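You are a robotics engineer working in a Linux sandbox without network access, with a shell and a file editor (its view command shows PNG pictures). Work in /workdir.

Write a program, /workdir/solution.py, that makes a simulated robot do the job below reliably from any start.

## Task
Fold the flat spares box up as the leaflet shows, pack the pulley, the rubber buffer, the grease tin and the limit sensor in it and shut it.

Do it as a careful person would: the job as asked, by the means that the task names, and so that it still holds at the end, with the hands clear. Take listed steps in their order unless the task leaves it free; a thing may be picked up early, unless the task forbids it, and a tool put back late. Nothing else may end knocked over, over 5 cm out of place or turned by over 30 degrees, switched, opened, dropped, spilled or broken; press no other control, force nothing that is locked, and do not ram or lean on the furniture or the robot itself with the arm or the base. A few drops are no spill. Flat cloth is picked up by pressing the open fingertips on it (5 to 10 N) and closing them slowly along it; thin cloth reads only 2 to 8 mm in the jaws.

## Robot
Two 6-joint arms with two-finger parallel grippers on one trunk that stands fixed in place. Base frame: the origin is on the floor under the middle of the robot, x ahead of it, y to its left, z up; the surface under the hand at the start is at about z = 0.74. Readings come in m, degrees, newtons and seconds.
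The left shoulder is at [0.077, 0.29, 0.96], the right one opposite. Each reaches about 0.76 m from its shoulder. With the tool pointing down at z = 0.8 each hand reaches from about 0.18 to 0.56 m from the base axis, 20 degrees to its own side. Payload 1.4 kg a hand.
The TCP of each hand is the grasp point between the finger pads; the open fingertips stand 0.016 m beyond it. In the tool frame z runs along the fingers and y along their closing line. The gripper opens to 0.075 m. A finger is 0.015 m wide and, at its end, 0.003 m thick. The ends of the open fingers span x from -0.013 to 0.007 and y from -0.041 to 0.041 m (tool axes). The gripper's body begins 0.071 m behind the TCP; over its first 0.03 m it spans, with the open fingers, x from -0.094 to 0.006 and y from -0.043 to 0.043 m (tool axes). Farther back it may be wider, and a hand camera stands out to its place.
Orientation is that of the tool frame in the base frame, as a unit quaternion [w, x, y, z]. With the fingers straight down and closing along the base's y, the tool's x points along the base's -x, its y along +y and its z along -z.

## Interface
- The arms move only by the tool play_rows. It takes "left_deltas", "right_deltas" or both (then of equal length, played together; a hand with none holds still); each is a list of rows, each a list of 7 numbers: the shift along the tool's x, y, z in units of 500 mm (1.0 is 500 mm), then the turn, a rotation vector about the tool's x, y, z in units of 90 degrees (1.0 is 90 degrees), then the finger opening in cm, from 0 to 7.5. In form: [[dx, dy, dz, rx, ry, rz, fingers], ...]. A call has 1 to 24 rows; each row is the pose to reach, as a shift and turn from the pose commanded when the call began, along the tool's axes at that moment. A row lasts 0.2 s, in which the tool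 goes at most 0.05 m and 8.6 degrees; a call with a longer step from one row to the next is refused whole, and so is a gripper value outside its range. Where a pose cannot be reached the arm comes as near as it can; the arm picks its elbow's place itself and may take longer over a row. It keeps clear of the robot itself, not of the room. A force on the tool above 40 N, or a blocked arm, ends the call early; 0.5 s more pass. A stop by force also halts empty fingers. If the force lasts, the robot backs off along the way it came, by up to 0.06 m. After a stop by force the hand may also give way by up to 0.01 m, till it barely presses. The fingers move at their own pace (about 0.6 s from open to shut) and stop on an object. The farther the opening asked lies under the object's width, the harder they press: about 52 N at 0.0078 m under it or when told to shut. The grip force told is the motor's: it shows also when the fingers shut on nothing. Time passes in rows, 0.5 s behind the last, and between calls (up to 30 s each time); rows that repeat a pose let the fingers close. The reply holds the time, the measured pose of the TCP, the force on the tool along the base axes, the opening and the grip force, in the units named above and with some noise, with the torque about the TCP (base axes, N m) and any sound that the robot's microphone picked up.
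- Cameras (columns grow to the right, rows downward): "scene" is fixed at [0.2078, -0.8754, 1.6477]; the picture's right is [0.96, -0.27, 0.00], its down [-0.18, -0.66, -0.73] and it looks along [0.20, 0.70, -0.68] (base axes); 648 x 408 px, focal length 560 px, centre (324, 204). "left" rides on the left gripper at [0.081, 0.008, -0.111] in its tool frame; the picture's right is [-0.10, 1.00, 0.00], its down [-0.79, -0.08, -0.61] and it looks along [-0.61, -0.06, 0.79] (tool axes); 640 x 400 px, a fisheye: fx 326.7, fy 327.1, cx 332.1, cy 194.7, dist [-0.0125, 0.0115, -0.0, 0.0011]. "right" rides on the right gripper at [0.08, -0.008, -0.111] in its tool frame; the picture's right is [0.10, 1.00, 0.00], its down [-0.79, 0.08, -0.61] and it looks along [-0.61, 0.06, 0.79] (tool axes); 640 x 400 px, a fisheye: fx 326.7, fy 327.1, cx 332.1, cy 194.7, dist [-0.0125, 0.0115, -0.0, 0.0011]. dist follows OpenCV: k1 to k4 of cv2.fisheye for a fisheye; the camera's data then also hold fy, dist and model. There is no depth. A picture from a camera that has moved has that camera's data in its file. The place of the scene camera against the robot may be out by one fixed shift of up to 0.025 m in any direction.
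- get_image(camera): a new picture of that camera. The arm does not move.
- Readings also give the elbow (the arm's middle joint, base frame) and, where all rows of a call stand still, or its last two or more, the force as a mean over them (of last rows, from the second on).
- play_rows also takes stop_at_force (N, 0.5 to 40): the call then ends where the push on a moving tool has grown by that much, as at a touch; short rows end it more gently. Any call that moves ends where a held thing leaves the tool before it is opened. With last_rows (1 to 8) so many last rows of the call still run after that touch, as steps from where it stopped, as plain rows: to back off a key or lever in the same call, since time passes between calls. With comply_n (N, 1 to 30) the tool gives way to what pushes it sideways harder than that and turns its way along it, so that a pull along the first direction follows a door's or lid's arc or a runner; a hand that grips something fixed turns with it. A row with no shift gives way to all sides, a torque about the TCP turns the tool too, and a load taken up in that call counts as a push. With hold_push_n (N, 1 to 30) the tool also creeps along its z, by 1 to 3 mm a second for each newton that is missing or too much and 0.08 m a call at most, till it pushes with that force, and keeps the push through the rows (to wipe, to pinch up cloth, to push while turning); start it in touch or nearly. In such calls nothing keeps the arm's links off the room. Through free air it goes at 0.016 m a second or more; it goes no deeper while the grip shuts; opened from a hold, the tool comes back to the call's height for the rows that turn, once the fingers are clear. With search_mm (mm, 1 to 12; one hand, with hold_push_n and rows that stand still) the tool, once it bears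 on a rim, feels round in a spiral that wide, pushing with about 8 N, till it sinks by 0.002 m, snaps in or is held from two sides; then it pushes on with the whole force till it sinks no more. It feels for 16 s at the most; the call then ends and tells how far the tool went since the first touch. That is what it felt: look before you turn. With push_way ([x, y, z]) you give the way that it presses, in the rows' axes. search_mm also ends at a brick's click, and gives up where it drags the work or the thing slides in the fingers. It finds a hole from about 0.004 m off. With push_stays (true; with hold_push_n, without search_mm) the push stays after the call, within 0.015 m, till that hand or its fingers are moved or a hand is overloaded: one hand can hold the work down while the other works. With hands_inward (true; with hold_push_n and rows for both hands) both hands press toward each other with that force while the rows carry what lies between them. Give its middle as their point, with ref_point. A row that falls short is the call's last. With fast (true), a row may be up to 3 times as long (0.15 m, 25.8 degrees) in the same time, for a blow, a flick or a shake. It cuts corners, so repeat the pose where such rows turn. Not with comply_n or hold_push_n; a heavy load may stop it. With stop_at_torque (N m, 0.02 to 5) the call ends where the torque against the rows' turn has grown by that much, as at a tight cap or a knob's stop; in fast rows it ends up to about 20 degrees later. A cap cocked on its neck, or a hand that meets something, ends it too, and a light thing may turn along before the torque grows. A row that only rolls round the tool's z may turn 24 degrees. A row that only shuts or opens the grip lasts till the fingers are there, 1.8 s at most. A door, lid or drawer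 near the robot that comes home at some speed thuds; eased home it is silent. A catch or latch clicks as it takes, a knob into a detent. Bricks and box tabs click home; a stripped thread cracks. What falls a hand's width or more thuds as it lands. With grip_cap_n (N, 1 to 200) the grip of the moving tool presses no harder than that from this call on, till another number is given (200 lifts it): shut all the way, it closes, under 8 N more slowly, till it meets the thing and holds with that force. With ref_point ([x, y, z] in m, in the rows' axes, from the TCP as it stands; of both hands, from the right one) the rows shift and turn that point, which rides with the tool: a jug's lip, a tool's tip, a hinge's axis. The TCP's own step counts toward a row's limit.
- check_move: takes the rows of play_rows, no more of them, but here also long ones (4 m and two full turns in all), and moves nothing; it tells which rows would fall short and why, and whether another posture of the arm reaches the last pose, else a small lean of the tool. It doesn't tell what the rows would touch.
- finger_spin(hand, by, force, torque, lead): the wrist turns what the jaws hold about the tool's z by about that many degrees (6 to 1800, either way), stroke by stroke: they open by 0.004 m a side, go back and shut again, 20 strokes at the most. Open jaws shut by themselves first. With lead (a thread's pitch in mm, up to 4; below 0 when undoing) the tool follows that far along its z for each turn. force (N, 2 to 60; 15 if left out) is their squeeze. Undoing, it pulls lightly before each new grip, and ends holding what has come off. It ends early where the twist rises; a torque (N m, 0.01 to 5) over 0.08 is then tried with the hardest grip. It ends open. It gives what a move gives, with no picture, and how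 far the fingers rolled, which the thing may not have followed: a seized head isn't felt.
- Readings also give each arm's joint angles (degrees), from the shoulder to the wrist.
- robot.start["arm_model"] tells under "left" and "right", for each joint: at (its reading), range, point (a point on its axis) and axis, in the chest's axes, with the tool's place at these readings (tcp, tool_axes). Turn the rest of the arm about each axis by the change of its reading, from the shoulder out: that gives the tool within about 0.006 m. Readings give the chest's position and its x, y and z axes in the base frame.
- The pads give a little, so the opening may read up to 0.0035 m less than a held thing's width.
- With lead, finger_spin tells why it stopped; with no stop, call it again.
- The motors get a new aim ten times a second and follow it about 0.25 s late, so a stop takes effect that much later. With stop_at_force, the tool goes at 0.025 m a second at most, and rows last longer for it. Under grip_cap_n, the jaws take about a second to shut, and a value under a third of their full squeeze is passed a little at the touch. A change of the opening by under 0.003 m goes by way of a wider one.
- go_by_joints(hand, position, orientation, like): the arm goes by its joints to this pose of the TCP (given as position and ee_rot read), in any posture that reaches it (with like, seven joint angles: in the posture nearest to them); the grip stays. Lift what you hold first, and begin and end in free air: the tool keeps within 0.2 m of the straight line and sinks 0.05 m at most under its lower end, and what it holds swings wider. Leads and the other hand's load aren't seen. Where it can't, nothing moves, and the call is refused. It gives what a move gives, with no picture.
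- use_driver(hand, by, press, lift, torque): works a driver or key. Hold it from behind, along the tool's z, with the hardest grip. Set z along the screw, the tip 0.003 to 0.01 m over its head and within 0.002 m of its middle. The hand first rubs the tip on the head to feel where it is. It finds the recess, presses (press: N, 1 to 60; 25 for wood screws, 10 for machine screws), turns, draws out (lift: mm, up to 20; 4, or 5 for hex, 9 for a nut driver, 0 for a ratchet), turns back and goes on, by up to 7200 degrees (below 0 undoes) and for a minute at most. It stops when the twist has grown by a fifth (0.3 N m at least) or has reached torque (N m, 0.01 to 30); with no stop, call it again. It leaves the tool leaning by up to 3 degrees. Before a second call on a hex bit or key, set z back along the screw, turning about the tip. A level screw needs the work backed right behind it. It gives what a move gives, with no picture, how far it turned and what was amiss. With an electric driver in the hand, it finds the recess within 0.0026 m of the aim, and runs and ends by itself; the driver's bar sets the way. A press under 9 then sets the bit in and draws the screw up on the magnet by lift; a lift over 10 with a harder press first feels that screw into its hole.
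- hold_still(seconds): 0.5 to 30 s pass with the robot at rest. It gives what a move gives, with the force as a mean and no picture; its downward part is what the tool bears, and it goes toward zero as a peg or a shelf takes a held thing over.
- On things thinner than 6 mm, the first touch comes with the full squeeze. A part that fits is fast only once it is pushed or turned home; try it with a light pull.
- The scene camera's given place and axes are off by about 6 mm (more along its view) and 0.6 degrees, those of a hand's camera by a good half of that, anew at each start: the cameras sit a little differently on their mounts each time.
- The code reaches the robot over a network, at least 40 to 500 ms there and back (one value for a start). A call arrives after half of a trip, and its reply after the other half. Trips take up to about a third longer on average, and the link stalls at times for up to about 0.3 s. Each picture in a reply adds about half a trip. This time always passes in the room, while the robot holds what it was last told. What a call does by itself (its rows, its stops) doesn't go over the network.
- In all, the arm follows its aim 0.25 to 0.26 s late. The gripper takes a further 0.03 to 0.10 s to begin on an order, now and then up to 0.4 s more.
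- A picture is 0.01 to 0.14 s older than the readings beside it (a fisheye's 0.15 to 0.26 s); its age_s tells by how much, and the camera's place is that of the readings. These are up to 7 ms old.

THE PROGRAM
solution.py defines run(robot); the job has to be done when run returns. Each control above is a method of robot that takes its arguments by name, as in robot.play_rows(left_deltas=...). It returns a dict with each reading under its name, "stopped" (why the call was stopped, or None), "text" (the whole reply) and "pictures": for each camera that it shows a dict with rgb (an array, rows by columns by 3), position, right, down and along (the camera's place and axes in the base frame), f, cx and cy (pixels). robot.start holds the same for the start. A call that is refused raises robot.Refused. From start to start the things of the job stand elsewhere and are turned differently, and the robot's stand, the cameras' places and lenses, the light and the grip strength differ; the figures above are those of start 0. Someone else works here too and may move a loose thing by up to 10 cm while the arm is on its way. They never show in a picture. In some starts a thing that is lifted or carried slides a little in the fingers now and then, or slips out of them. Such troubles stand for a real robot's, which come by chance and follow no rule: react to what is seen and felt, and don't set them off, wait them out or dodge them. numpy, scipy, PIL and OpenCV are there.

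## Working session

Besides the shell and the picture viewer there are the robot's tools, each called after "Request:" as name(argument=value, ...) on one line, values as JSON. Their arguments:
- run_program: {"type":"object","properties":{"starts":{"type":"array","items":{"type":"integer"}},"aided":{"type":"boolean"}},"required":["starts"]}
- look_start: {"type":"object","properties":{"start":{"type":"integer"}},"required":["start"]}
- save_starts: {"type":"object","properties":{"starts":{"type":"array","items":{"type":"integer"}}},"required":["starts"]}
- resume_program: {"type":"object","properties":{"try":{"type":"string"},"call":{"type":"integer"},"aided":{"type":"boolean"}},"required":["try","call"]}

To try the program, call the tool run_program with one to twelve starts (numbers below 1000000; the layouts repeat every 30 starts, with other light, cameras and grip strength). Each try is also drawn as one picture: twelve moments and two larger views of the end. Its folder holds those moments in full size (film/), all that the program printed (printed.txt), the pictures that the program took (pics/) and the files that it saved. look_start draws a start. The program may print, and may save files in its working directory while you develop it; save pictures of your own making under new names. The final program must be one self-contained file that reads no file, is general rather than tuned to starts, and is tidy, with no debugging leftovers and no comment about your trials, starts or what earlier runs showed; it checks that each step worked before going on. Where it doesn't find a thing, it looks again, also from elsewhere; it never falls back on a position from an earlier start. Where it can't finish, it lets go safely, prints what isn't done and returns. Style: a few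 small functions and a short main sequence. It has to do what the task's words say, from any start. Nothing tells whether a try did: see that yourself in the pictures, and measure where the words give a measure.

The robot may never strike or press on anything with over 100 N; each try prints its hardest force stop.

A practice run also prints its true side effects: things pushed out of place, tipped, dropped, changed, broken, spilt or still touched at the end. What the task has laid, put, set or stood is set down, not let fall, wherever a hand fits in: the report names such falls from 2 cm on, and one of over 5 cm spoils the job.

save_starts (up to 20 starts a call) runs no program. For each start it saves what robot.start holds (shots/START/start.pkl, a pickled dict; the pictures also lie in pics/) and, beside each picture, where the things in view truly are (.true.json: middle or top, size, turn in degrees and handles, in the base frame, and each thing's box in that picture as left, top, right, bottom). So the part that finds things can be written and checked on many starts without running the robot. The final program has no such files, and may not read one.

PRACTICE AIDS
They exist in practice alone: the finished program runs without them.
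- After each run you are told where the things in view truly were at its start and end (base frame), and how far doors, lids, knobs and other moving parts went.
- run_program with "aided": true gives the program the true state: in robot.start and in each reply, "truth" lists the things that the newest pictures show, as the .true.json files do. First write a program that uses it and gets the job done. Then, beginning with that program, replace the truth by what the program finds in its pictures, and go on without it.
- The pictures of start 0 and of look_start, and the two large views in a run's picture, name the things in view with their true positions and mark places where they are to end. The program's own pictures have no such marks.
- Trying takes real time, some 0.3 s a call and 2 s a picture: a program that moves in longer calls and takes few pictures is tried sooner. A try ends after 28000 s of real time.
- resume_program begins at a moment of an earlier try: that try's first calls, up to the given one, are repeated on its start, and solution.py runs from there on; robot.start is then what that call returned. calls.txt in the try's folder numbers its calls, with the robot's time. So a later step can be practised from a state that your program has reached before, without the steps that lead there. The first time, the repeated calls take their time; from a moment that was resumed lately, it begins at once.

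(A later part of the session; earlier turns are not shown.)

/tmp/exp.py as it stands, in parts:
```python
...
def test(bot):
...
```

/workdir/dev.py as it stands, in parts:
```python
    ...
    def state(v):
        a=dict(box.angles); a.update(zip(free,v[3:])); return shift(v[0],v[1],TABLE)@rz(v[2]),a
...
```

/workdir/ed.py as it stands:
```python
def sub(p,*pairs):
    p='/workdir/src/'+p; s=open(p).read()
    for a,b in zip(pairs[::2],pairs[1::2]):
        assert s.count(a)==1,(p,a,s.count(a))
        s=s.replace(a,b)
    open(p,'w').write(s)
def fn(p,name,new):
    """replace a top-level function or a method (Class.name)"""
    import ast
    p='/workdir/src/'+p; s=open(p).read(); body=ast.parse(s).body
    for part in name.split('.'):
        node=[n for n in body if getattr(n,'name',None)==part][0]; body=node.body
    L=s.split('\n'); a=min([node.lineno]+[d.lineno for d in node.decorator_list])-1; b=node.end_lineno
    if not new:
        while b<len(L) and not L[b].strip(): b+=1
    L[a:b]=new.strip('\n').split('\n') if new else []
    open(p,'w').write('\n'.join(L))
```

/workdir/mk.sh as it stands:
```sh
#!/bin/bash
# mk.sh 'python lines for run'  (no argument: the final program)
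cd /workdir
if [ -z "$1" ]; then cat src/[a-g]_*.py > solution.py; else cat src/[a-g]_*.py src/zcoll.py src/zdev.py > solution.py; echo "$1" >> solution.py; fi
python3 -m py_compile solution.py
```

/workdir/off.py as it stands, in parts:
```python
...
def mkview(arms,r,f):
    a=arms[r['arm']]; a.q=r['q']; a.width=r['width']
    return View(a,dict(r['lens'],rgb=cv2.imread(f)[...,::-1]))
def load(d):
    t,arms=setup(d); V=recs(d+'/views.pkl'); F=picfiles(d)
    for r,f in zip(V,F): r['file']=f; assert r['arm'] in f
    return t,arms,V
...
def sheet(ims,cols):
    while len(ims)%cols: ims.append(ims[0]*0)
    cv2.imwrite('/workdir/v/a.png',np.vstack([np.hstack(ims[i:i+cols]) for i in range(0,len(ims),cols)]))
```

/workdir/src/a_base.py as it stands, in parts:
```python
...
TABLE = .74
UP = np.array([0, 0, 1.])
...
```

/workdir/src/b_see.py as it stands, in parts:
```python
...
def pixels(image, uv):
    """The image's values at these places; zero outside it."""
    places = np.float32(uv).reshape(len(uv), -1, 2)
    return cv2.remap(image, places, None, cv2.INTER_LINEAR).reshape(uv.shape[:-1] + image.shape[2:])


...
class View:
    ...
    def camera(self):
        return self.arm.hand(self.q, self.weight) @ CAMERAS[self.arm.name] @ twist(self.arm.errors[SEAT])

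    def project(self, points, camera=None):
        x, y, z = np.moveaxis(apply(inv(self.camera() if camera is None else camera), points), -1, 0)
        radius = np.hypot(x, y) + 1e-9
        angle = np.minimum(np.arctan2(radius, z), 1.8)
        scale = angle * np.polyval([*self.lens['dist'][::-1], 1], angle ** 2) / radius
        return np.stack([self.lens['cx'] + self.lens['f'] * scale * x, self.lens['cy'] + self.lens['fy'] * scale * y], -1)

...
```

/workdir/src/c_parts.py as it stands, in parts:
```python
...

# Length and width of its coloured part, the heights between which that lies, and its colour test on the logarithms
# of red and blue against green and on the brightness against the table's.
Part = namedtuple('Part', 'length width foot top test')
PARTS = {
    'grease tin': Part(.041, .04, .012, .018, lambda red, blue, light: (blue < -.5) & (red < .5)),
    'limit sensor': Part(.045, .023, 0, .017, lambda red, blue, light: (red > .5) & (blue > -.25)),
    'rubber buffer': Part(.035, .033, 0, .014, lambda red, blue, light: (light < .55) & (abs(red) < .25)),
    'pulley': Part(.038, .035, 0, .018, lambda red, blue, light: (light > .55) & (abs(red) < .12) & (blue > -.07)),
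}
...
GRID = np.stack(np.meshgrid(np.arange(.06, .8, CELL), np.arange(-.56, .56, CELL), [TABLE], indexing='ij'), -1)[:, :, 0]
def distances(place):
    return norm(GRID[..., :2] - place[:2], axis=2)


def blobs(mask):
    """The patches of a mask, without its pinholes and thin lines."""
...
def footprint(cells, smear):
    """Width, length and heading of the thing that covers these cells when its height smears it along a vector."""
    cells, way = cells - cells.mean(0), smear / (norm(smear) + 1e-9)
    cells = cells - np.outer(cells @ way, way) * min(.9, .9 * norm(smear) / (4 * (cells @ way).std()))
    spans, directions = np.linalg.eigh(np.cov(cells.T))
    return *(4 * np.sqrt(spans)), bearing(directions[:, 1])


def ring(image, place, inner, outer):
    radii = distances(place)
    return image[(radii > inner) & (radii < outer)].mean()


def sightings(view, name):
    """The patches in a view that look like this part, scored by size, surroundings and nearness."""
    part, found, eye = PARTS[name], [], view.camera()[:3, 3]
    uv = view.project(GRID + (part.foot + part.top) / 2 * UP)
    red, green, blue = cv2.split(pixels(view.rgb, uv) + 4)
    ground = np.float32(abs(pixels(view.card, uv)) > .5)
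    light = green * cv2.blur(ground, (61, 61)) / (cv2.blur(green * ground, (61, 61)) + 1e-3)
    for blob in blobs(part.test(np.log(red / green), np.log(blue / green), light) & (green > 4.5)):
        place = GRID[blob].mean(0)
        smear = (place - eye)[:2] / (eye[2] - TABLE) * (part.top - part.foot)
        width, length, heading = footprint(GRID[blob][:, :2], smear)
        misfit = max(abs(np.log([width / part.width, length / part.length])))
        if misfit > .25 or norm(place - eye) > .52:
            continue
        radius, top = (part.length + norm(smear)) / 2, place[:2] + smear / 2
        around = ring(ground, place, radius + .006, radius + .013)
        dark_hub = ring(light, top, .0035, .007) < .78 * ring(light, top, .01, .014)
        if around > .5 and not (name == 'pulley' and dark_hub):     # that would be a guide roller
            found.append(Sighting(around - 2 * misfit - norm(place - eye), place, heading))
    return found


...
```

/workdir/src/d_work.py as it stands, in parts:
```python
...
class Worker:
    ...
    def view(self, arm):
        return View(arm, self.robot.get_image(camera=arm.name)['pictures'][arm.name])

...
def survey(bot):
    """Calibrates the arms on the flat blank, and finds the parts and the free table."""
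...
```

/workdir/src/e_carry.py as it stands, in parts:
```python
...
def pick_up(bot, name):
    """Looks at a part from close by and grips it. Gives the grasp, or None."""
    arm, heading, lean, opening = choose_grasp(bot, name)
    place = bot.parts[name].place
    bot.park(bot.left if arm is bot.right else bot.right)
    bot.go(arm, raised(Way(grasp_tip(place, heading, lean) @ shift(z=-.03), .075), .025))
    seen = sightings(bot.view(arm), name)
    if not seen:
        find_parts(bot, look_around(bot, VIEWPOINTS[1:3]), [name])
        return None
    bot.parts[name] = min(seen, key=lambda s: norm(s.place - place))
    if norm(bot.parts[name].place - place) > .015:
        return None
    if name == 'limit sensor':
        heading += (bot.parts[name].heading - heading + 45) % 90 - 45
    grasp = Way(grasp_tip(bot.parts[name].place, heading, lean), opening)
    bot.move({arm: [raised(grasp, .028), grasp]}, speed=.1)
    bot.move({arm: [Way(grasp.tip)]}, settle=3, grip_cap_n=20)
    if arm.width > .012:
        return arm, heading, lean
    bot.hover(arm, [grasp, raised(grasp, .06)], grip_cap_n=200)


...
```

Request:
run_program(starts=[26,17,11,10], aided=true)

```text
start 26: the program ran to its end; ended at 194 s after 112 calls; force stops 0; side effects: none; picture: runs/084_start26/film.png
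truly, at the start (base frame, m): flat spares box middle [0.351, 0.028, 0.741], turned 170.0 degrees; pulley middle [0.55, 0.185, 0.749], turned 179.0 degrees; flat spares box inside top [0.351, 0.027, 0.743], turned 170.0 degrees; rubber buffer middle [0.567, -0.119, 0.749], turned -114.0 degrees; grease tin middle [0.558, 0.03, 0.749], turned -34.0 degrees; limit sensor middle [0.595, 0.126, 0.748], turned 98.0 degrees; flat spares box back wall middle [0.333, -0.07, 0.741], turned to -0.0 degrees (shut 90.0, open 0.0); flat spares box lid middle [0.316, -0.164, 0.741], turned to 0.0 degrees (shut 90.0, open 0.0); flat spares box right lid wing middle [0.232, -0.152, 0.741], turned to 0.0 degrees (shut 90.0, open 0.0); flat spares box right back ear middle [0.24, -0.053, 0.741], turned to 0.0 degrees (shut 90.0, open 0.0); flat spares box left lid wing middle [0.399, -0.182, 0.741], turned to 0.0 degrees (shut 90.0, open 0.0); flat spares box left back ear middle [0.427, -0.086, 0.741], turned to 0.0 degrees (shut 90.0, open 0.0); flat spares box inner wall middle [0.378, 0.18, 0.741], turned to 0.0 degrees (shut 90.0, open 0.0); flat spares box wall top middle [0.373, 0.154, 0.741], turned to -0.0 degrees (shut 90.0, open 0.0); flat spares box right front ear middle [0.276, 0.146, 0.741], turned to -0.0 degrees (shut 90.0, open 0.0); flat spares box lid flap middle [0.3, -0.253, 0.741], turned to 0.0 degrees (shut 90.0, open 0.0)
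truly, at the end (base frame, m): flat spares box middle [0.355, 0.093, 0.742], turned -179.0 degrees; pulley middle [0.55, 0.185, 0.749], turned 179.0 degrees; flat spares box inside top [0.355, 0.092, 0.743], turned -179.0 degrees; rubber buffer middle [0.567, -0.119, 0.749], turned -114.0 degrees; grease tin middle [0.558, 0.03, 0.749], turned -34.0 degrees; limit sensor middle [0.595, 0.126, 0.748], turned 98.0 degrees; flat spares box inner wall middle [0.354, 0.246, 0.747], turned to 13.6 degrees (shut 90.0, open 0.0); flat spares box wall top middle [0.354, 0.22, 0.742], turned to 0.2 degrees (shut 90.0, open 0.0); flat spares box lid flap middle [0.358, -0.192, 0.746], turned to 13.1 degrees (shut 90.0, open 0.0); flat spares box front wall middle [0.354, 0.194, 0.742], turned to -0.1 degrees (shut 90.0, open 0.0); flat spares box right front ear middle [0.26, 0.195, 0.746], turned to 0.0 degrees (shut 90.0, open 0.0); flat spares box right lid wing middle [0.273, -0.106, 0.745], turned to 9.7 degrees (shut 90.0, open 0.0); flat spares box left front ear middle [0.449, 0.197, 0.747], turned to 0.0 degrees (shut 90.0, open 0.0); flat spares box lid middle [0.357, -0.102, 0.741], turned to 0.0 degrees (shut 90.0, open 0.0); white guide roller middle [0.375, 0.39, 0.746], turned -90.0 degrees; flat spares box right side middle [0.261, 0.092, 0.746], turned to 10.1 degrees (shut 90.0, open 0.0)
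truly, parts that move: flat spares box back wall turns from 90 (shut) to 0 (open) degrees: -0 at the start, -0.2 to 0.2 on the way, 0 at the end; flat spares box lid turns from 90 (shut) to 0 (open) degrees: 0 at the start, -0.2 to 0.2 on the way, 0 at the end; flat spares box right lid wing turns from 90 (shut) to 0 (open) degrees: 0 at the start, 0 to 10.6 on the way, 9.7 at the end; flat spares box right back ear turns from 90 (shut) to 0 (open) degrees: 0 at the start, 0 to 0.2 on the way, 0.2 at the end; flat spares box left lid wing turns from 90 (shut) to 0 (open) degrees: 0 at the start, 0 to 38.5 on the way, 12.8 at the end; flat spares box left back ear turns from 90 (shut) to 0 (open) degrees: 0 at the start, 0 to 0.1 on the way, 0.1 at the end; flat spares box inner wall turns from 90 (shut) to 0 (open) degrees: 0 at the start, -0.1 to 37.6 on the way, 13.6 at the end; flat spares box wall top turns from 90 (shut) to 0 (open) degrees: -0 at the start, -0.6 to 2.3 on the way, 0.2 at the end

start 17: the program ran to its end; ended at 228 s after 135 calls; force stops 0; side effects: none; picture: runs/084_start17/film.png
truly, at the start (base frame, m): flat spares box middle [0.336, 0.01, 0.741], turned 165.0 degrees; pulley middle [0.525, 0.163, 0.749], turned 140.0 degrees; flat spares box inside top [0.336, 0.008, 0.743], turned 165.0 degrees; rubber buffer middle [0.537, 0.037, 0.749], turned 161.0 degrees; grease tin middle [0.576, -0.073, 0.749], turned -169.0 degrees; limit sensor middle [0.563, -0.137, 0.748], turned 100.0 degrees; flat spares box left lid wing middle [0.365, -0.204, 0.741], turned to 0.0 degrees (shut 90.0, open 0.0); flat spares box right front ear middle [0.272, 0.134, 0.741], turned to -0.0 degrees (shut 90.0, open 0.0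); flat spares box front wall middle [0.363, 0.107, 0.741], turned to -0.0 degrees (shut 90.0, open 0.0); flat spares box wall top middle [0.37, 0.133, 0.741], turned to -0.0 degrees (shut 90.0, open 0.0); flat spares box lid middle [0.284, -0.178, 0.741], turned to 0.0 degrees (shut 90.0, open 0.0); flat spares box inner wall middle [0.377, 0.158, 0.741], turned to 0.0 degrees (shut 90.0, open 0.0); flat spares box left back ear middle [0.401, -0.111, 0.741], turned to 0.0 degrees (shut 90.0, open 0.0); flat spares box right side middle [0.245, 0.035, 0.741], turned to -0.0 degrees (shut 90.0, open 0.0); flat spares box back wall middle [0.31, -0.087, 0.741], turned to -0.0 degrees (shut 90.0, open 0.0); flat spares box lid flap middle [0.26, -0.265, 0.741], turned to 0.0 degrees (shut 90.0, open 0.0)
truly, at the end (base frame, m): flat spares box middle [0.352, 0.097, 0.742], turned -179.0 degrees; pulley middle [0.525, 0.163, 0.749], turned 140.0 degrees; flat spares box inside top [0.352, 0.095, 0.743], turned -179.0 degrees; rubber buffer middle [0.537, 0.037, 0.749], turned 161.0 degrees; limit sensor middle [0.563, -0.137, 0.748], turned 100.0 degrees; flat spares box inner wall middle [0.349, 0.249, 0.749], turned to 20.1 degrees (shut 90.0, open 0.0); flat spares box lid flap middle [0.358, -0.188, 0.747], turned to 15.3 degrees (shut 90.0, open 0.0); flat spares box wall top middle [0.349, 0.224, 0.742], turned to -0.3 degrees (shut 90.0, open 0.0); flat spares box front wall middle [0.35, 0.197, 0.742], turned to -0.1 degrees (shut 90.0, open 0.0); flat spares box right front ear middle [0.255, 0.197, 0.746], turned to 0.1 degrees (shut 90.0, open 0.0); white guide roller middle [0.375, 0.29, 0.746], turned -90.0 degrees; orange bridge bar middle [0.3, 0.33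, 0.744], turned 0.0 degrees; brass spacer middle [0.375, 0.365, 0.746], turned -90.0 degrees; flat spares box right lid wing middle [0.272, -0.103, 0.744], turned to 9.6 degrees (shut 90.0, open 0.0); flat spares box left front ear middle [0.444, 0.202, 0.746], turned to 0.0 degrees (shut 90.0, open 0.0); flat spares box lid middle [0.356, -0.098, 0.741], turned to 0.0 degrees (shut 90.0, open 0.0)
truly, parts that move: flat spares box left lid wing turns from 90 (shut) to 0 (open) degrees: 0 at the start, 0 to 10.3 on the way, 10.3 at the end; flat spares box right front ear turns from 90 (shut) to 0 (open) degrees: -0 at the start, -0 to 0.1 on the way, 0.1 at the end; flat spares box front wall turns from 90 (shut) to 0 (open) degrees: -0 at the start, -0.5 to 0.3 on the way, -0.1 at the end; flat spares box wall top turns from 90 (shut) to 0 (open) degrees: -0 at the start, -0.8 to 3.4 on the way, -0.3 at the end; flat spares box lid turns from 90 (shut) to 0 (open) degrees: 0 at the start, -0.2 to 0.2 on the way, 0 at the end; flat spares box inner wall turns from 90 (shut) to 0 (open) degrees: 0 at the start, -0.3 to 48.8 on the way, 20.1 at the end; flat spares box left back ear turns from 90 (shut) to 0 (open) degrees: 0 at the start, 0 to 0.1 on the way, 0.1 at the end; flat spares box right side turns from 90 (shut) to 0 (open) degrees: -0 at the start, -0 to 34.5 on the way, 10.1 at the end

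start 11: the program ran to its end; ended at 220 s after 146 calls; force stops 0; side effects: none; picture: runs/084_start11/film.png
truly, at the start (base frame, m): flat spares box middle [0.448, 0.126, 0.741], turned 150.0 degrees; pulley middle [0.554, -0.018, 0.749], turned -127.0 degrees; flat spares box inside top [0.447, 0.125, 0.743], turned 150.0 degrees; rubber buffer middle [0.618, 0.087, 0.749], turned 171.0 degrees; grease tin middle [0.626, -0.04, 0.749], turned 148.0 degrees; limit sensor middle [0.59, -0.14, 0.748], turned 158.0 degrees; flat spares box right side middle [0.365, 0.174, 0.741], turned to -0.0 degrees (shut 90.0, open 0.0); flat spares box right back ear middle [0.316, 0.087, 0.741], turned to 0.0 degrees (shut 90.0, open 0.0); flat spares box right front ear middle [0.416, 0.263, 0.741], turned to -0.0 degrees (shut 90.0, open 0.0); flat spares box back wall middle [0.398, 0.039, 0.741], turned to -0.0 degrees (shut 90.0, open 0.0); flat spares box front wall middle [0.498, 0.213, 0.741], turned to -0.0 degrees (shut 90.0, open 0.0); flat spares box lid flap middle [0.306, -0.121, 0.741], turned to 0.0 degrees (shut 90.0, open 0.0); flat spares box wall top middle [0.511, 0.237, 0.741], turned to -0.0 degrees (shut 90.0, open 0.0); flat spares box right lid wing middle [0.276, -0.003, 0.741], turned to 0.0 degrees (shut 90.0, open 0.0); white guide roller middle [0.425, 0.34, 0.746], turned -90.0 degrees; flat spares box lid middle [0.351, -0.043, 0.741], turned to 0.0 degrees (shut 90.0, open 0.0)
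truly, at the end (base frame, m): flat spares box middle [0.376, 0.092, 0.742], turned 179.0 degrees; pulley middle [0.554, -0.018, 0.749], turned -127.0 degrees; flat spares box inside top [0.376, 0.09, 0.743], turned 179.0 degrees; rubber buffer middle [0.618, 0.087, 0.749], turned 171.0 degrees; grease tin middle [0.626, -0.04, 0.749], turned 148.0 degrees; limit sensor middle [0.59, -0.14, 0.748], turned 158.0 degrees; flat spares box inner wall middle [0.378, 0.245, 0.746], turned to 12.7 degrees (shut 90.0, open 0.0); flat spares box right front ear middle [0.282, 0.195, 0.746], turned to 0.1 degrees (shut 90.0, open 0.0); flat spares box lid flap middle [0.372, -0.194, 0.745], turned to 9.6 degrees (shut 90.0, open 0.0); flat spares box wall top middle [0.377, 0.219, 0.742], turned to -0.5 degrees (shut 90.0, open 0.0); flat spares box front wall middle [0.377, 0.192, 0.742], turned to -0.1 degrees (shut 90.0, open 0.0); flat spares box right lid wing middle [0.289, -0.106, 0.746], turned to 15.5 degrees (shut 90.0, open 0.0); orange bridge bar middle [0.35, 0.38, 0.744], turned 0.0 degrees; white guide roller middle [0.425, 0.34, 0.746], turned -90.0 degrees; flat spares box lid middle [0.373, -0.104, 0.741], turned to 0.0 degrees (shut 90.0, open 0.0); flat spares box right side middle [0.281, 0.093, 0.746], turned to 9.9 degrees (shut 90.0, open 0.0)
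truly, parts that move: flat spares box right side turns from 90 (shut) to 0 (open) degrees: -0 at the start, -0 to 11.2 on the way, 9.9 at the end; flat spares box right back ear turns from 90 (shut) to 0 (open) degrees: 0 at the start, 0 to 0.1 on the way, 0.1 at the end; flat spares box right front ear turns from 90 (shut) to 0 (open) degrees: -0 at the start, -0 to 0.2 on the way, 0.1 at the end; flat spares box back wall turns from 90 (shut) to 0 (open) degrees: -0 at the start, -0.2 to 0.2 on the way, 0 at the end; flat spares box front wall turns from 90 (shut) to 0 (open) degrees: -0 at the start, -0.4 to 0.1 on the way, -0.1 at the end; flat spares box lid flap turns from 90 (shut) to 0 (open) degrees: 0 at the start, 0 to 35 on the way, 9.6 at the end; flat spares box wall top turns from 90 (shut) to 0 (open) degrees: -0 at the start, -0.6 to 3.4 on the way, -0.5 at the end; flat spares box right lid wing turns from 90 (shut) to 0 (open) degrees: 0 at the start, 0 to 42.3 on the way, 15.5 at the end

start 10: the program ran to its end; ended at 239 s after 134 calls; force stops 0; side effects: none; picture: runs/084_start10/film.png
truly, at the start (base frame, m): flat spares box middle [0.342, 0.135, 0.741], turned -168.0 degrees; pulley middle [0.595, 0.299, 0.749], turned -13.0 degrees; flat spares box inside top [0.342, 0.133, 0.743], turned -168.0 degrees; rubber buffer middle [0.538, 0.063, 0.749], turned 164.0 degrees; grease tin middle [0.586, -0.035, 0.749], turned -167.0 degrees; limit sensor middle [0.593, -0.138, 0.748], turned -88.0 degrees; orange t-shirt middle [0.46, -0.608, 0.766], its own corners (two of the hem, then the upper outer ends) [[0.405, -0.631, 0.746], [0.43, -0.584, 0.742], [0.469, -0.642, 0.741], [0.458, -0.462, 0.747]],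 the middle of its top edge [0.499, -0.57, 0.742], 20% lying open; flat spares box front wall middle [0.32, 0.233, 0.741], turned to -0.0 degrees (shut 90.0, open 0.0); flat spares box wall top middle [0.314, 0.259, 0.741], turned to -0.0 degrees (shut 90.0, open 0.0); flat spares box inner wall middle [0.309, 0.285, 0.741], turned to 0.0 degrees (shut 90.0, open 0.0); flat spares box left front ear middle [0.413, 0.255, 0.741], turned to -0.0 degrees (shut 90.0, open 0.0); flat spares box right front ear middle [0.227, 0.214, 0.741], turned to -0.0 degrees (shut 90.0, open 0.0); flat spares box left side middle [0.435, 0.155, 0.741], turned to -0.0 degrees (shut 90.0, open 0.0); flat spares box right side middle [0.249, 0.114, 0.741], turned to -0.0 degrees (shut 90.0, open 0.0); white guide roller middle [0.375, 0.39, 0.746], turned -90.0 degrees; flat spares box back wall middle [0.363, 0.037, 0.741], turned to -0.0 degrees (shut 90.0, open 0.0)
truly, at the end (base frame, m): flat spares box middle [0.349, 0.091, 0.742], turned -180.0 degrees; pulley middle [0.595, 0.299, 0.749], turned -13.0 degrees; flat spares box inside top [0.349, 0.09, 0.743], turned -180.0 degrees; rubber buffer middle [0.538, 0.063, 0.749], turned 164.0 degrees; grease tin middle [0.586, -0.035, 0.749], turned -167.0 degrees; limit sensor middle [0.593, -0.138, 0.748], turned -88.0 degrees; flat spares box inner wall middle [0.348, 0.244, 0.747], turned to 12.8 degrees (shut 90.0, open 0.0); flat spares box lid flap middle [0.351, -0.193, 0.748], turned to 18.7 degrees (shut 90.0, open 0.0); flat spares box wall top middle [0.348, 0.218, 0.742], turned to 0.1 degrees (shut 90.0, open 0.0); flat spares box front wall middle [0.348, 0.192, 0.742], turned to -0.0 degrees (shut 90.0, open 0.0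); flat spares box right front ear middle [0.253, 0.193, 0.745], turned to 0.0 degrees (shut 90.0, open 0.0); flat spares box left front ear middle [0.443, 0.194, 0.746], turned to 0.1 degrees (shut 90.0, open 0.0); flat spares box right lid wing middle [0.266, -0.108, 0.744], turned to 8.9 degrees (shut 90.0, open 0.0); flat spares box lid middle [0.35, -0.104, 0.741], turned to 0.0 degrees (shut 90.0, open 0.0); flat spares box right side middle [0.254, 0.091, 0.745], turned to 9.4 degrees (shut 90.0, open 0.0); white guide roller middle [0.375, 0.39, 0.746], turned -90.0 degrees
truly, parts that move: flat spares box front wall turns from 90 (shut) to 0 (open) degrees: -0 at the start, -0.4 to 0.2 on the way, -0 at the end; flat spares box wall top turns from 90 (shut) to 0 (open) degrees: -0 at the start, -0.7 to 5.7 on the way, 0.1 at the end; flat spares box inner wall turns from 90 (shut) to 0 (open) degrees: 0 at the start, -0.2 to 34.4 on the way, 12.8 at the end; flat spares box left front ear turns from 90 (shut) to 0 (open) degrees: -0 at the start, -0 to 0.1 on the way, 0.1 at the end; flat spares box right front ear turns from 90 (shut) to 0 (open) degrees: -0 at the start, -0 to 0.1 on the way, 0 at the end; flat spares box left side turns from 90 (shut) to 0 (open) degrees: -0 at the start, -0 to 35.8 on the way, 10.7 at the end; flat spares box right side turns from 90 (shut) to 0 (open) degrees: -0 at the start, -0 to 34.2 on the way, 9.4 at the end; flat spares box back wall turns from 90 (shut) to 0 (open) degrees: -0 at the start, -0.2 to 0.2 on the way, -0 at the end
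```

```bash
cd /workdir; ./show.sh 84 'resync|left the tool|SAVE' | cut -c1-1200
```

```text
== 084_start10
36 pry inner=9(-1+13) x3/3/-5 h1.0 g-1 N13; 51 pry FS=11(10) x2/0/-5 h1.0 g4 N13; 61 pry NS=9(9) x6/3/-7 h1.0 g1 N17; 87 pry Fwing=2(0) x5/3/-39 h1.0 g2 N13; 96 pry Fwing=12(11) x2/-1/-29 h1.0 g3 N13; 107 pry Nwing=9(9) x4/4/-17 h1.0 g1 N13; 117 ! pry right reach 1:  the other arm; short by 0.006 m and 1.0 degrees); 118 ! pry right reach 1:  the other arm; short by 0.009 m and 2.0 degrees); 119 ! pry right reach 1:  the other arm; short by 0.003 m and 1.0 degrees); 122 pry flap=3(10) x4/4/-4 h1.0 g1 N13; 130 pry flap=16(19) x5/4/-5 h1.0 g-2 N17; 130 DONE
== 084_start11
19 drag_blank 0.99 d[-15 -15 -1] e[-1 -6 0] ; 46 pry inner=9(-1+13) x4/4/-8 h1.0 g-0 N13; 61 pry FS=10(12) x3/1/-8 h1.0 g2 N13; 72 pry NS=8(9) x5/5/-12 h1.0 g3 N13; 80 drag_blank 0.80 d[3 -6 -1] e[-1 6 -1] ; 83 drag_blank 0.99 d[-1 7 -2]  ; 97 pry Fwing=-0(2) x7/3/-39 h1.0 g1 N17; 108 pry Fwing=15(17) x6/6/-15 h1.8 g4 N13; 120 pry Nwing=5(6) x7/7/-17 h1.0 g3 N9; 129 pry Nwing=14(16) x7/7/-7 h1.0 g2 N13; 139 ! pry right reach 2:  the other arm; short by 0.011 m and 3.0 degrees); 142 pry flap=8(9) x6/6/-6 h1.0 g-1 N13; 142 DONE
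== 084_start17
19 drag_blank 0.95 d[-11 2 -1]  ; 35 pry inner=6(-1+12) x5/3/-5 h1.0 g-2 N17; 44 pry inner=16(-0+20) x4/4/-6 h1.0 g-2 N13; 61 pry FS=11(12) x2/0/-7 h1.8 g1 N13; 71 pry NS=10(10) x5/2/-6 h1.0 g0 N17; 97 pry Fwing=10(10) x4/4/-15 h1.0 g0 N13; 108 pry Nwing=10(10) x6/6/-20 h1.0 g1 N13; 117 ! pry right reach 6:  the other arm; short by 0.007 m and 5.0 degrees); 121 pry flap=7(9) x3/3/-4 h1.0 g-2 N13; 127 ! pry right reach 6:  the other arm; short by 0.005 m and 5.0 degrees); 131 pry flap=15(15) x6/4/-6 h1.0 g-2 N17; 131 DONE
== 084_start26
19 drag_blank 0.99 d[-15 1 -1]  ; 36 pry inner=10(-1+14) x3/3/-5 h1.0 g-1 N13; 50 pry FS=12(12) x4/1/-8 h1.0 g1 N17; 60 pry NS=10(10) x5/2/-6 h1.0 g-0 N17; 86 pry Fwing=13(13) x2/2/-8 h1.0 g1 N13; 97 pry Nwing=10(10) x6/6/-13 h1.0 g1 N13; 108 pry flap=12(13) x4/4/-7 h1.0 g-1 N13; 108 DONE
```

```bash
cd /workdir; cat off.py | head -40; ls runs/082_start17/pics | tail -30 | tr '\n' ' '; python3 - <<'E'
import pickle
f=open('/workdir/runs/082_start17/views.pkl','rb'); V=[]
while 1:
    try: V.append(pickle.load(f))
    except EOFError: break
for v in V:
    t=v['truth'].get('pulley')
    if t: print(v['call'],v['tag'][:9],v['arm'][0],t['centre'][:2],end=' | ')
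E
```

```text
import pickle,glob,os,cv2,numpy as np,importlib,sys
import solution as S
from solution import *
def recs(path):
    out=[]
    if os.path.exists(path):
        with open(path,'rb') as f:
            while True:
                try: out.append(pickle.load(f))
                except EOFError: break
    return out
def setup(d):
    p=d+'/start.pkl'
    if not os.path.exists(p): p=sorted(glob.glob('/workdir/runs/*_'+d.split('_')[-1]+'/start.pkl'))[-1]
    st=pickle.load(open(p,'rb')); t=Tracker(); arms={n:Arm(n,st,t.state[s]) for n,s in Tracker.ARMS.items()}
    return t,arms
def picfiles(d):
    return [f for f in sorted(glob.glob(d+'/pics/*.png'),key=lambda f:int(os.path.basename(f).split('_')[0])) if '/000_' not in f]
def mkview(arms,r,f):
    a=arms[r['arm']]; a.q=r['q']; a.width=r['width']
    return View(a,dict(r['lens'],rgb=cv2.imread(f)[...,::-1]))
def load(d):
    t,arms=setup(d); V=recs(d+'/views.pkl'); F=picfiles(d)
    for r,f in zip(V,F): r['file']=f; assert r['arm'] in f
    return t,arms,V
def draw(view,box,scale=1):
    im=np.uint8(np.clip(255*(view.rgb[...,::-1]/255)**.75,0,255)).copy()
    for u in view.project(box.place(POINTS)):
        if abs(u).max()<2000: cv2.circle(im,tuple(np.int32(u*4)),2,(255,120,0),-1,cv2.LINE_AA,2)
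    for u in view.contour(box)[2]: cv2.circle(im,tuple(np.int32(u*4)),4,(0,0,255),-1,cv2.LINE_AA,2)
    return cv2.resize(im,None,fx=scale,fy=scale,interpolation=cv2.INTER_AREA)
def sheet(ims,cols):
    while len(ims)%cols: ims.append(ims[0]*0)
    cv2.imwrite('/workdir/v/a.png',np.vstack([np.hstack(ims[i:i+cols]) for i in range(0,len(ims),cols)]))
287_right.json 287_right.png 293_left.json 293_left.png 294_right.json 294_right.png 296_left.json 296_left.png 297_right.json 297_right.png 299_left.json 299_left.png 300_right.json 300_right.png 303_left.json 303_left.png 304_right.json 304_right.png 306_left.json 306_left.png 307_right.json 307_right.png 309_left.json 309_left.png 310_right.json 310_right.png 312_left.json 312_left.png 313_right.json 313_right.png 2 look_arou l [0.525, 0.163] | 3 look_arou r [0.525, 0.163] | 5 look_arou l [0.525, 0.163] | 6 look_arou r [0.525, 0.163] | 8 look_arou l [0.525, 0.163] | 9 look_arou r [0.525, 0.163] | 11 look_arou l [0.525, 0.163] | 12 look_arou r [0.525, 0.163] | 19 drag_blan l [0.525, 0.163] | 22 drag_blan r [0.525, 0.163] | 24 hold_down r [0.525, 0.163] | 27 lift_edge l [0.525, 0.163] | 33 pry l [0.525, 0.163] | 41 pry l [0.525, 0.163] | 45 hold_down r [0.525, 0.163] | 48 lift_edge l [0.525, 0.163] | 54 pry l [0.525, 0.163] | 60 pry l [0.525, 0.163] | 69 sweep l [0.525, 0.163] | 71 lift_edge l [0.525, 0.163] | 77 pry l [0.525, 0.163] | 83 pry l [0.525, 0.163] | 89 pry l [0.525, 0.163] | 95 pry l [0.525, 0.163] | 101 pry l [0.525, 0.163] | 110 sweep l [0.525, 0.163] | 114 hold_down l [0.525, 0.163] | 117 push_ear r [0.525, 0.163] | 120 push_ear r [0.525, 0.163] | 122 push_ear r [0.525, 0.163] | 125 push_ear r [0.525, 0.163] | 129 hold_down r [0.525, 0.163] | 132 push_ear l [0.525, 0.163] | 135 push_ear l [0.541, 0.231] | 137 push_ear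 l [0.541, 0.231] | 140 push_ear l [0.541, 0.231] | 142 raise_fro l [0.541, 0.231] | 146 raise_fro l [0.541, 0.231] | 163 press_rid r [0.541, 0.231] | 172 inspect l [0.541, 0.231] | 174 slide_box l [0.541, 0.231] | 179 release_w l [0.541, 0.231] | 181 hold_down l [0.541, 0.231] | 184 lift_edge r [0.541, 0.231] | 190 pry r [0.541, 0.231] | 196 pry r [0.541, 0.231] | 202 pry r [0.541, 0.231] | 208 pry r [0.541, 0.231] | 215 sweep r [0.541, 0.231] | 217 lift_edge r [0.541, 0.231] | 228 look_arou l [0.541, 0.231] | 229 look_arou r [0.541, 0.231] | 231 look_arou l [0.541, 0.231] | 232 look_arou r [0.541, 0.231] | 234 look_arou l [0.541, 0.231] | 235 look_arou r [0.541, 0.231] | 237 look_arou l [0.541, 0.231] | 238 look_arou r [0.541, 0.231] | 240 look_arou l [0.541, 0.231] | 241 look_arou r [0.541, 0.231] | 243 look_arou l [0.541, 0.231] | 244 look_arou r [0.541, 0.231] | 246 look_arou l [0.541, 0.231] | 247 look_arou r [0.541, 0.231] | 253 look_arou l [0.541, 0.231] | 254 look_arou r [0.541, 0.231] | 256 look_arou l [0.541, 0.231] | 257 look_arou r [0.541, 0.231] | 259 look_arou l [0.541, 0.231] | 260 look_arou r [0.541, 0.231] | 262 look_arou l [0.541, 0.231] | 263 look_arou r [0.541, 0.231] | 265 look_arou l [0.541, 0.231] | 266 look_arou r [0.541, 0.231] | 268 look_arou l [0.541, 0.231] | 269 look_arou r [0.541, 0.231] | 271 look_arou l [0.541, 0.231] | 272 look_arou r [0.541, 0.231] | 
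```

```bash
cd /workdir; cat > t7.py <<'E'
from off import *
t,arms,V=load('runs/082_start17'); ims=[]
for r in V:
    if r['call'] in (231,234,237,240,243,246):
        t.state[:]=r['state']; v=mkview(arms,r,r['file']); c=np.array(r['truth']['pulley']['centre'])
        u=v.project(c[None]+[.003,-.01,0])[0].astype(int); im=np.uint8(np.clip(255*(v.rgb[...,::-1]/255)**.6,0,255))
        ims.append(cv2.resize(np.pad(im,((70,70),(70,70),(0,0)))[u[1]:u[1]+140,u[0]:u[0]+140],None,fx=1.5,fy=1.5))
        part=PARTS['pulley']; eye=v.camera()[:3,3]; uv=v.project(GRID+(part.foot+part.top)/2*UP); red,green,blue=cv2.split(pixels(v.rgb,uv)+4)
        ground=np.float32(abs(pixels(v.card,uv))>.5); light=green*cv2.blur(ground,(61,61))/(cv2.blur(green*ground,(61,61))+1e-3)
        for blob in blobs(part.test(np.log(red/green),np.log(blue/green),light)&(green>4.5)):
            place=GRID[blob].mean(0)
            if norm(place-c)<.05:
                smear=(place-eye)[:2]/(eye[2]-TABLE)*(part.top-part.foot); w,l,h=footprint(GRID[blob][:,:2],smear); top=place[:2]+smear/2; radius=(part.length+norm(smear))/2
                print(r['call'],(place-c)*1000,f'w{w:.3f} l{l:.3f} around{ring(ground,place,radius+.006,radius+.013):.2f} hub{ring(light,top,.0035,.007)/ring(light,top,.01,.014):.2f}')
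sheet(ims,6)
E
python3 t7.py
```

```text
231 [15 -6 -9] w0.024 l0.040 around0.52 hub0.99
234 [13 -9 -9] w0.026 l0.038 around0.87 hub0.88
240 [16 -14 -9] w0.024 l0.033 around0.74 hub0.94
243 [13 -11 -9] w0.026 l0.037 around0.59 hub0.92
246 [14 -19 -9] w0.027 l0.038 around0.63 hub0.85
```

View /workdir/v/a.png

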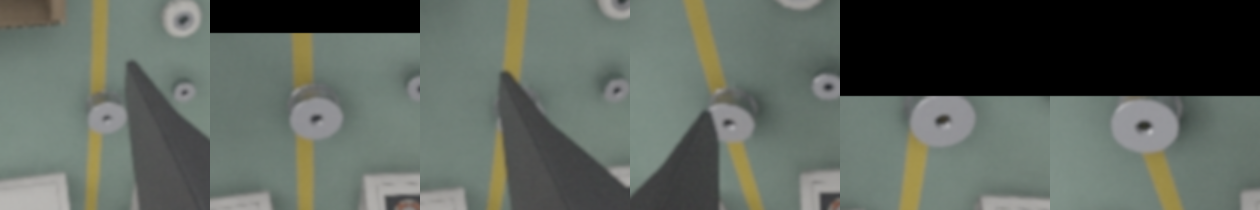

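```bash
cd /workdir; cat > /tmp/e.py <<'E'
from ed import *
sub('c_parts.py',"""# Length and width of its coloured part, the heights between which that lies, and its colour test on the logarithms
# of red and blue against green and on the brightness against the table's.
Part = namedtuple('Part', 'length width foot top test')""","""# Length and width of its coloured part, the heights at which that may begin and at which it ends, and its colour
# test on the logarithms of red and blue against green and on the brightness against the table's.
Part = namedtuple('Part', 'length width feet top test')""",
".04, .012, .018",".04, [.012], .018",".023, 0, .017",".023, [0], .017",".033, 0, .014",".033, [0], .014",".035, 0, .018",".035, [0, .015], .018",
"""def sightings(view, name):
    \"\"\"The patches in a view that look like this part, scored by size, surroundings and nearness.\"\"\"
    part, found, eye = PARTS[name], [], view.camera()[:3, 3]
    uv = view.project(GRID + (part.foot + part.top) / 2 * UP)""","""def sightings(view, name):
    return [seen for foot in PARTS[name].feet for seen in patches(view, name, foot)]


def patches(view, name, foot):
    \"\"\"The patches in a view that look like this part, scored by size, surroundings and nearness.\"\"\"
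    part, found, eye = PARTS[name], [], view.camera()[:3, 3]
    uv = view.project(GRID + (foot + part.top) / 2 * UP)""","(part.top - part.foot)","(part.top - foot)")
sub('e_carry.py',"min(seen, key=lambda s: norm(s.place - place))","max(seen, key=lambda s: s.score - 3 * norm(s.place - place))")
E
python3 /tmp/e.py; ./mk.sh; cat > t7.py <<'E'
from off import *
import glob
np.set_printoptions(formatter={'float':lambda v:f'{v:.0f}'})
for d in ['runs/082_start17','runs/082_start12','runs/082_start10','runs/080_start17','runs/082_start7']:
    t,arms,V=load(d); out=[]; k=0
    sv=pickle.load(open(sorted(glob.glob(d+'/[sp]*[yk].pkl'))[0],'rb')); g=sv['gauge']
    for r in V:
        if r['tag'] in('look_around','pick_up') and 'pulley' in r['truth']:
            k+=1
            if k>26: break
            t.state[:]=r['state'] if r['call']>12 else sv['state']; v=mkview(arms,r,r['file']); c=np.array(r['truth']['pulley']['centre'])[:2]+g[:2]
            s=[(x.score,f,(x.place[:2]-c)*1000) for f in (0,.015) for x in patches(v,'pulley',f)]
            if s: out.append(' '.join(f"{'T' if f else 'S'}{sc:.1f}{e}" for sc,f,e in sorted(s,key=lambda x:-x[0])))
    print(d,' | '.join(out))
E
python3 t7.py
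```

```text
runs/082_start17 T0.3[0 -6] S0.2[8 -6] | S0.5[6 -4] T0.2[-0 -4] | T0.3[0 -5] S0.2[5 -6] | T0.2[4 -5] | S0.6[4 -8] T0.3[-2 -5] | T0.1[4 -3] | T0.2[5 -1] | T-0.0[5 2] | T0.4[3 0] | T0.2[5 6] | T0.1[6 -2] | T0.1[4 -4] | T0.3[5 -6] | T0.3[2 -2] | T-0.0[5 0]
runs/082_start12 S-0.0[-1 6] T-0.0[-8 8] | S0.2[-1 8] | S0.6[-5 5] T0.2[-11 9] | S0.5[-4 8] T0.2[-74 166] | T0.5[-1 11] | S0.4[-3 10] T0.1[-10 12] | S0.4[-5 9] | S0.6[-5 7] T0.2[-10 11] | S0.5[-6 11] T0.1[-12 13] | S0.4[-6 10] | S0.6[-6 9] T0.2[-13 12] | T0.4[-9 10] S0.1[-5 14]
runs/082_start10 S0.4[1 2] | S0.3[3 1] | S0.4[-0 -4] | T0.3[-154 82] | S0.4[2 -3]Traceback (most recent call last):
  File "/workdir/t7.py", line 5, in <module>
    t,arms,V=load(d); out=[]; k=0
             ~~~~^^^
  File "/workdir/off.py", line 24, in load
    for r,f in zip(V,F): r['file']=f; assert r['arm'] in f
                                             ^^^^^^^^^^^^^
AssertionError
```

```bash
cd /workdir; cat > t7.py <<'E'
from off import *
import glob,collections
R=collections.defaultdict(list)
for d in sorted(glob.glob('runs/08[24]_start*'))+sorted(glob.glob('runs/071_start*')):
    try: t,arms,V=load(d)
    except AssertionError: continue
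    sv=pickle.load(open(d+'/survey.pkl','rb')); g=sv['gauge']; k=0
    for r in V:
        if r['tag'] in('look_around','pick_up'):
            k+=1
            if k>(22 if '082_start17' in d else 8): break
            t.state[:]=r['state'] if r['call']>12 else sv['state']; v=mkview(arms,r,r['file']); part=PARTS['pulley']; eye=v.camera()[:3,3]
            c=r['truth'].get('pulley'); c=np.array(c['centre'])[:2]+g[:2] if c else np.array([9,9])
            for foot in (0,.015):
                uv=v.project(GRID+(foot+part.top)/2*UP); red,green,blue=cv2.split(pixels(v.rgb,uv)+4)
                ground=np.float32(abs(pixels(v.card,uv))>.5); light=green*cv2.blur(ground,(61,61))/(cv2.blur(green*ground,(61,61))+1e-3)
                for blob in blobs(part.test(np.log(red/green),np.log(blue/green),light)&(green>4.5)):
                    if blob.sum()>500: continue
                    place=GRID[blob].mean(0); smear=(place-eye)[:2]/(eye[2]-TABLE)*(part.top-foot); w,l,h=footprint(GRID[blob][:,:2],smear)
                    mis=max(abs(np.log([w/part.width,l/part.length]))); radius=(part.length+norm(smear))/2; top=place[:2]+smear/2
                    if mis>.25 or norm(place-eye)>.52 or ring(ground,place,radius+.006,radius+.013)<.5: continue
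                    L=light[blob]; hi=np.percentile(L,75); lo=cv2.blur(light,(5,5))[distances(top)<.009].min()
                    R[('pulley' if norm(place[:2]-c)<.025 else 'other',foot)].append((w*1000,l*1000,hi,ring(light,top,.0035,.007)/ring(light,top,.01,.014),lo/hi))
np.set_printoptions(formatter={'float':lambda v:f'{v:.2f}'})
for k,v in sorted(R.items()): print(k,len(v)); print(np.percentile(v,[0,5,50,95,100],axis=0).T)
E
python3 t7.py
```

```text
('other', 0) 5
[[27.41 27.45 27.90 28.77 28.80]
 [32.33 32.46 33.53 33.74 33.77]
 [1.42 1.42 1.43 1.50 1.51]
 [0.63 0.63 0.63 0.70 0.71]
 [0.45 0.45 0.46 0.46 0.46]]
('other', 0.015) 49
[[27.62 30.94 32.15 33.05 33.55]
 [32.76 33.62 36.24 38.08 43.73]
 [1.34 1.35 1.40 1.49 1.51]
 [0.57 0.62 0.67 0.75 0.84]
 [0.40 0.40 0.48 0.54 0.57]]
('pulley', 0) 35
[[29.83 30.87 35.44 37.30 37.67]
 [37.00 37.31 38.95 40.66 41.87]
 [0.94 1.07 1.22 1.30 1.35]
 [0.84 0.85 0.88 0.95 0.96]
 [0.65 0.67 0.75 0.84 0.85]]
('pulley', 0.015) 29
[[30.27 32.03 35.13 36.18 36.69]
 [34.79 36.22 40.37 47.96 48.71]
 [0.94 0.95 1.23 1.35 1.35]
 [0.83 0.84 0.91 0.95 0.96]
 [0.66 0.67 0.74 0.88 0.90]]
```

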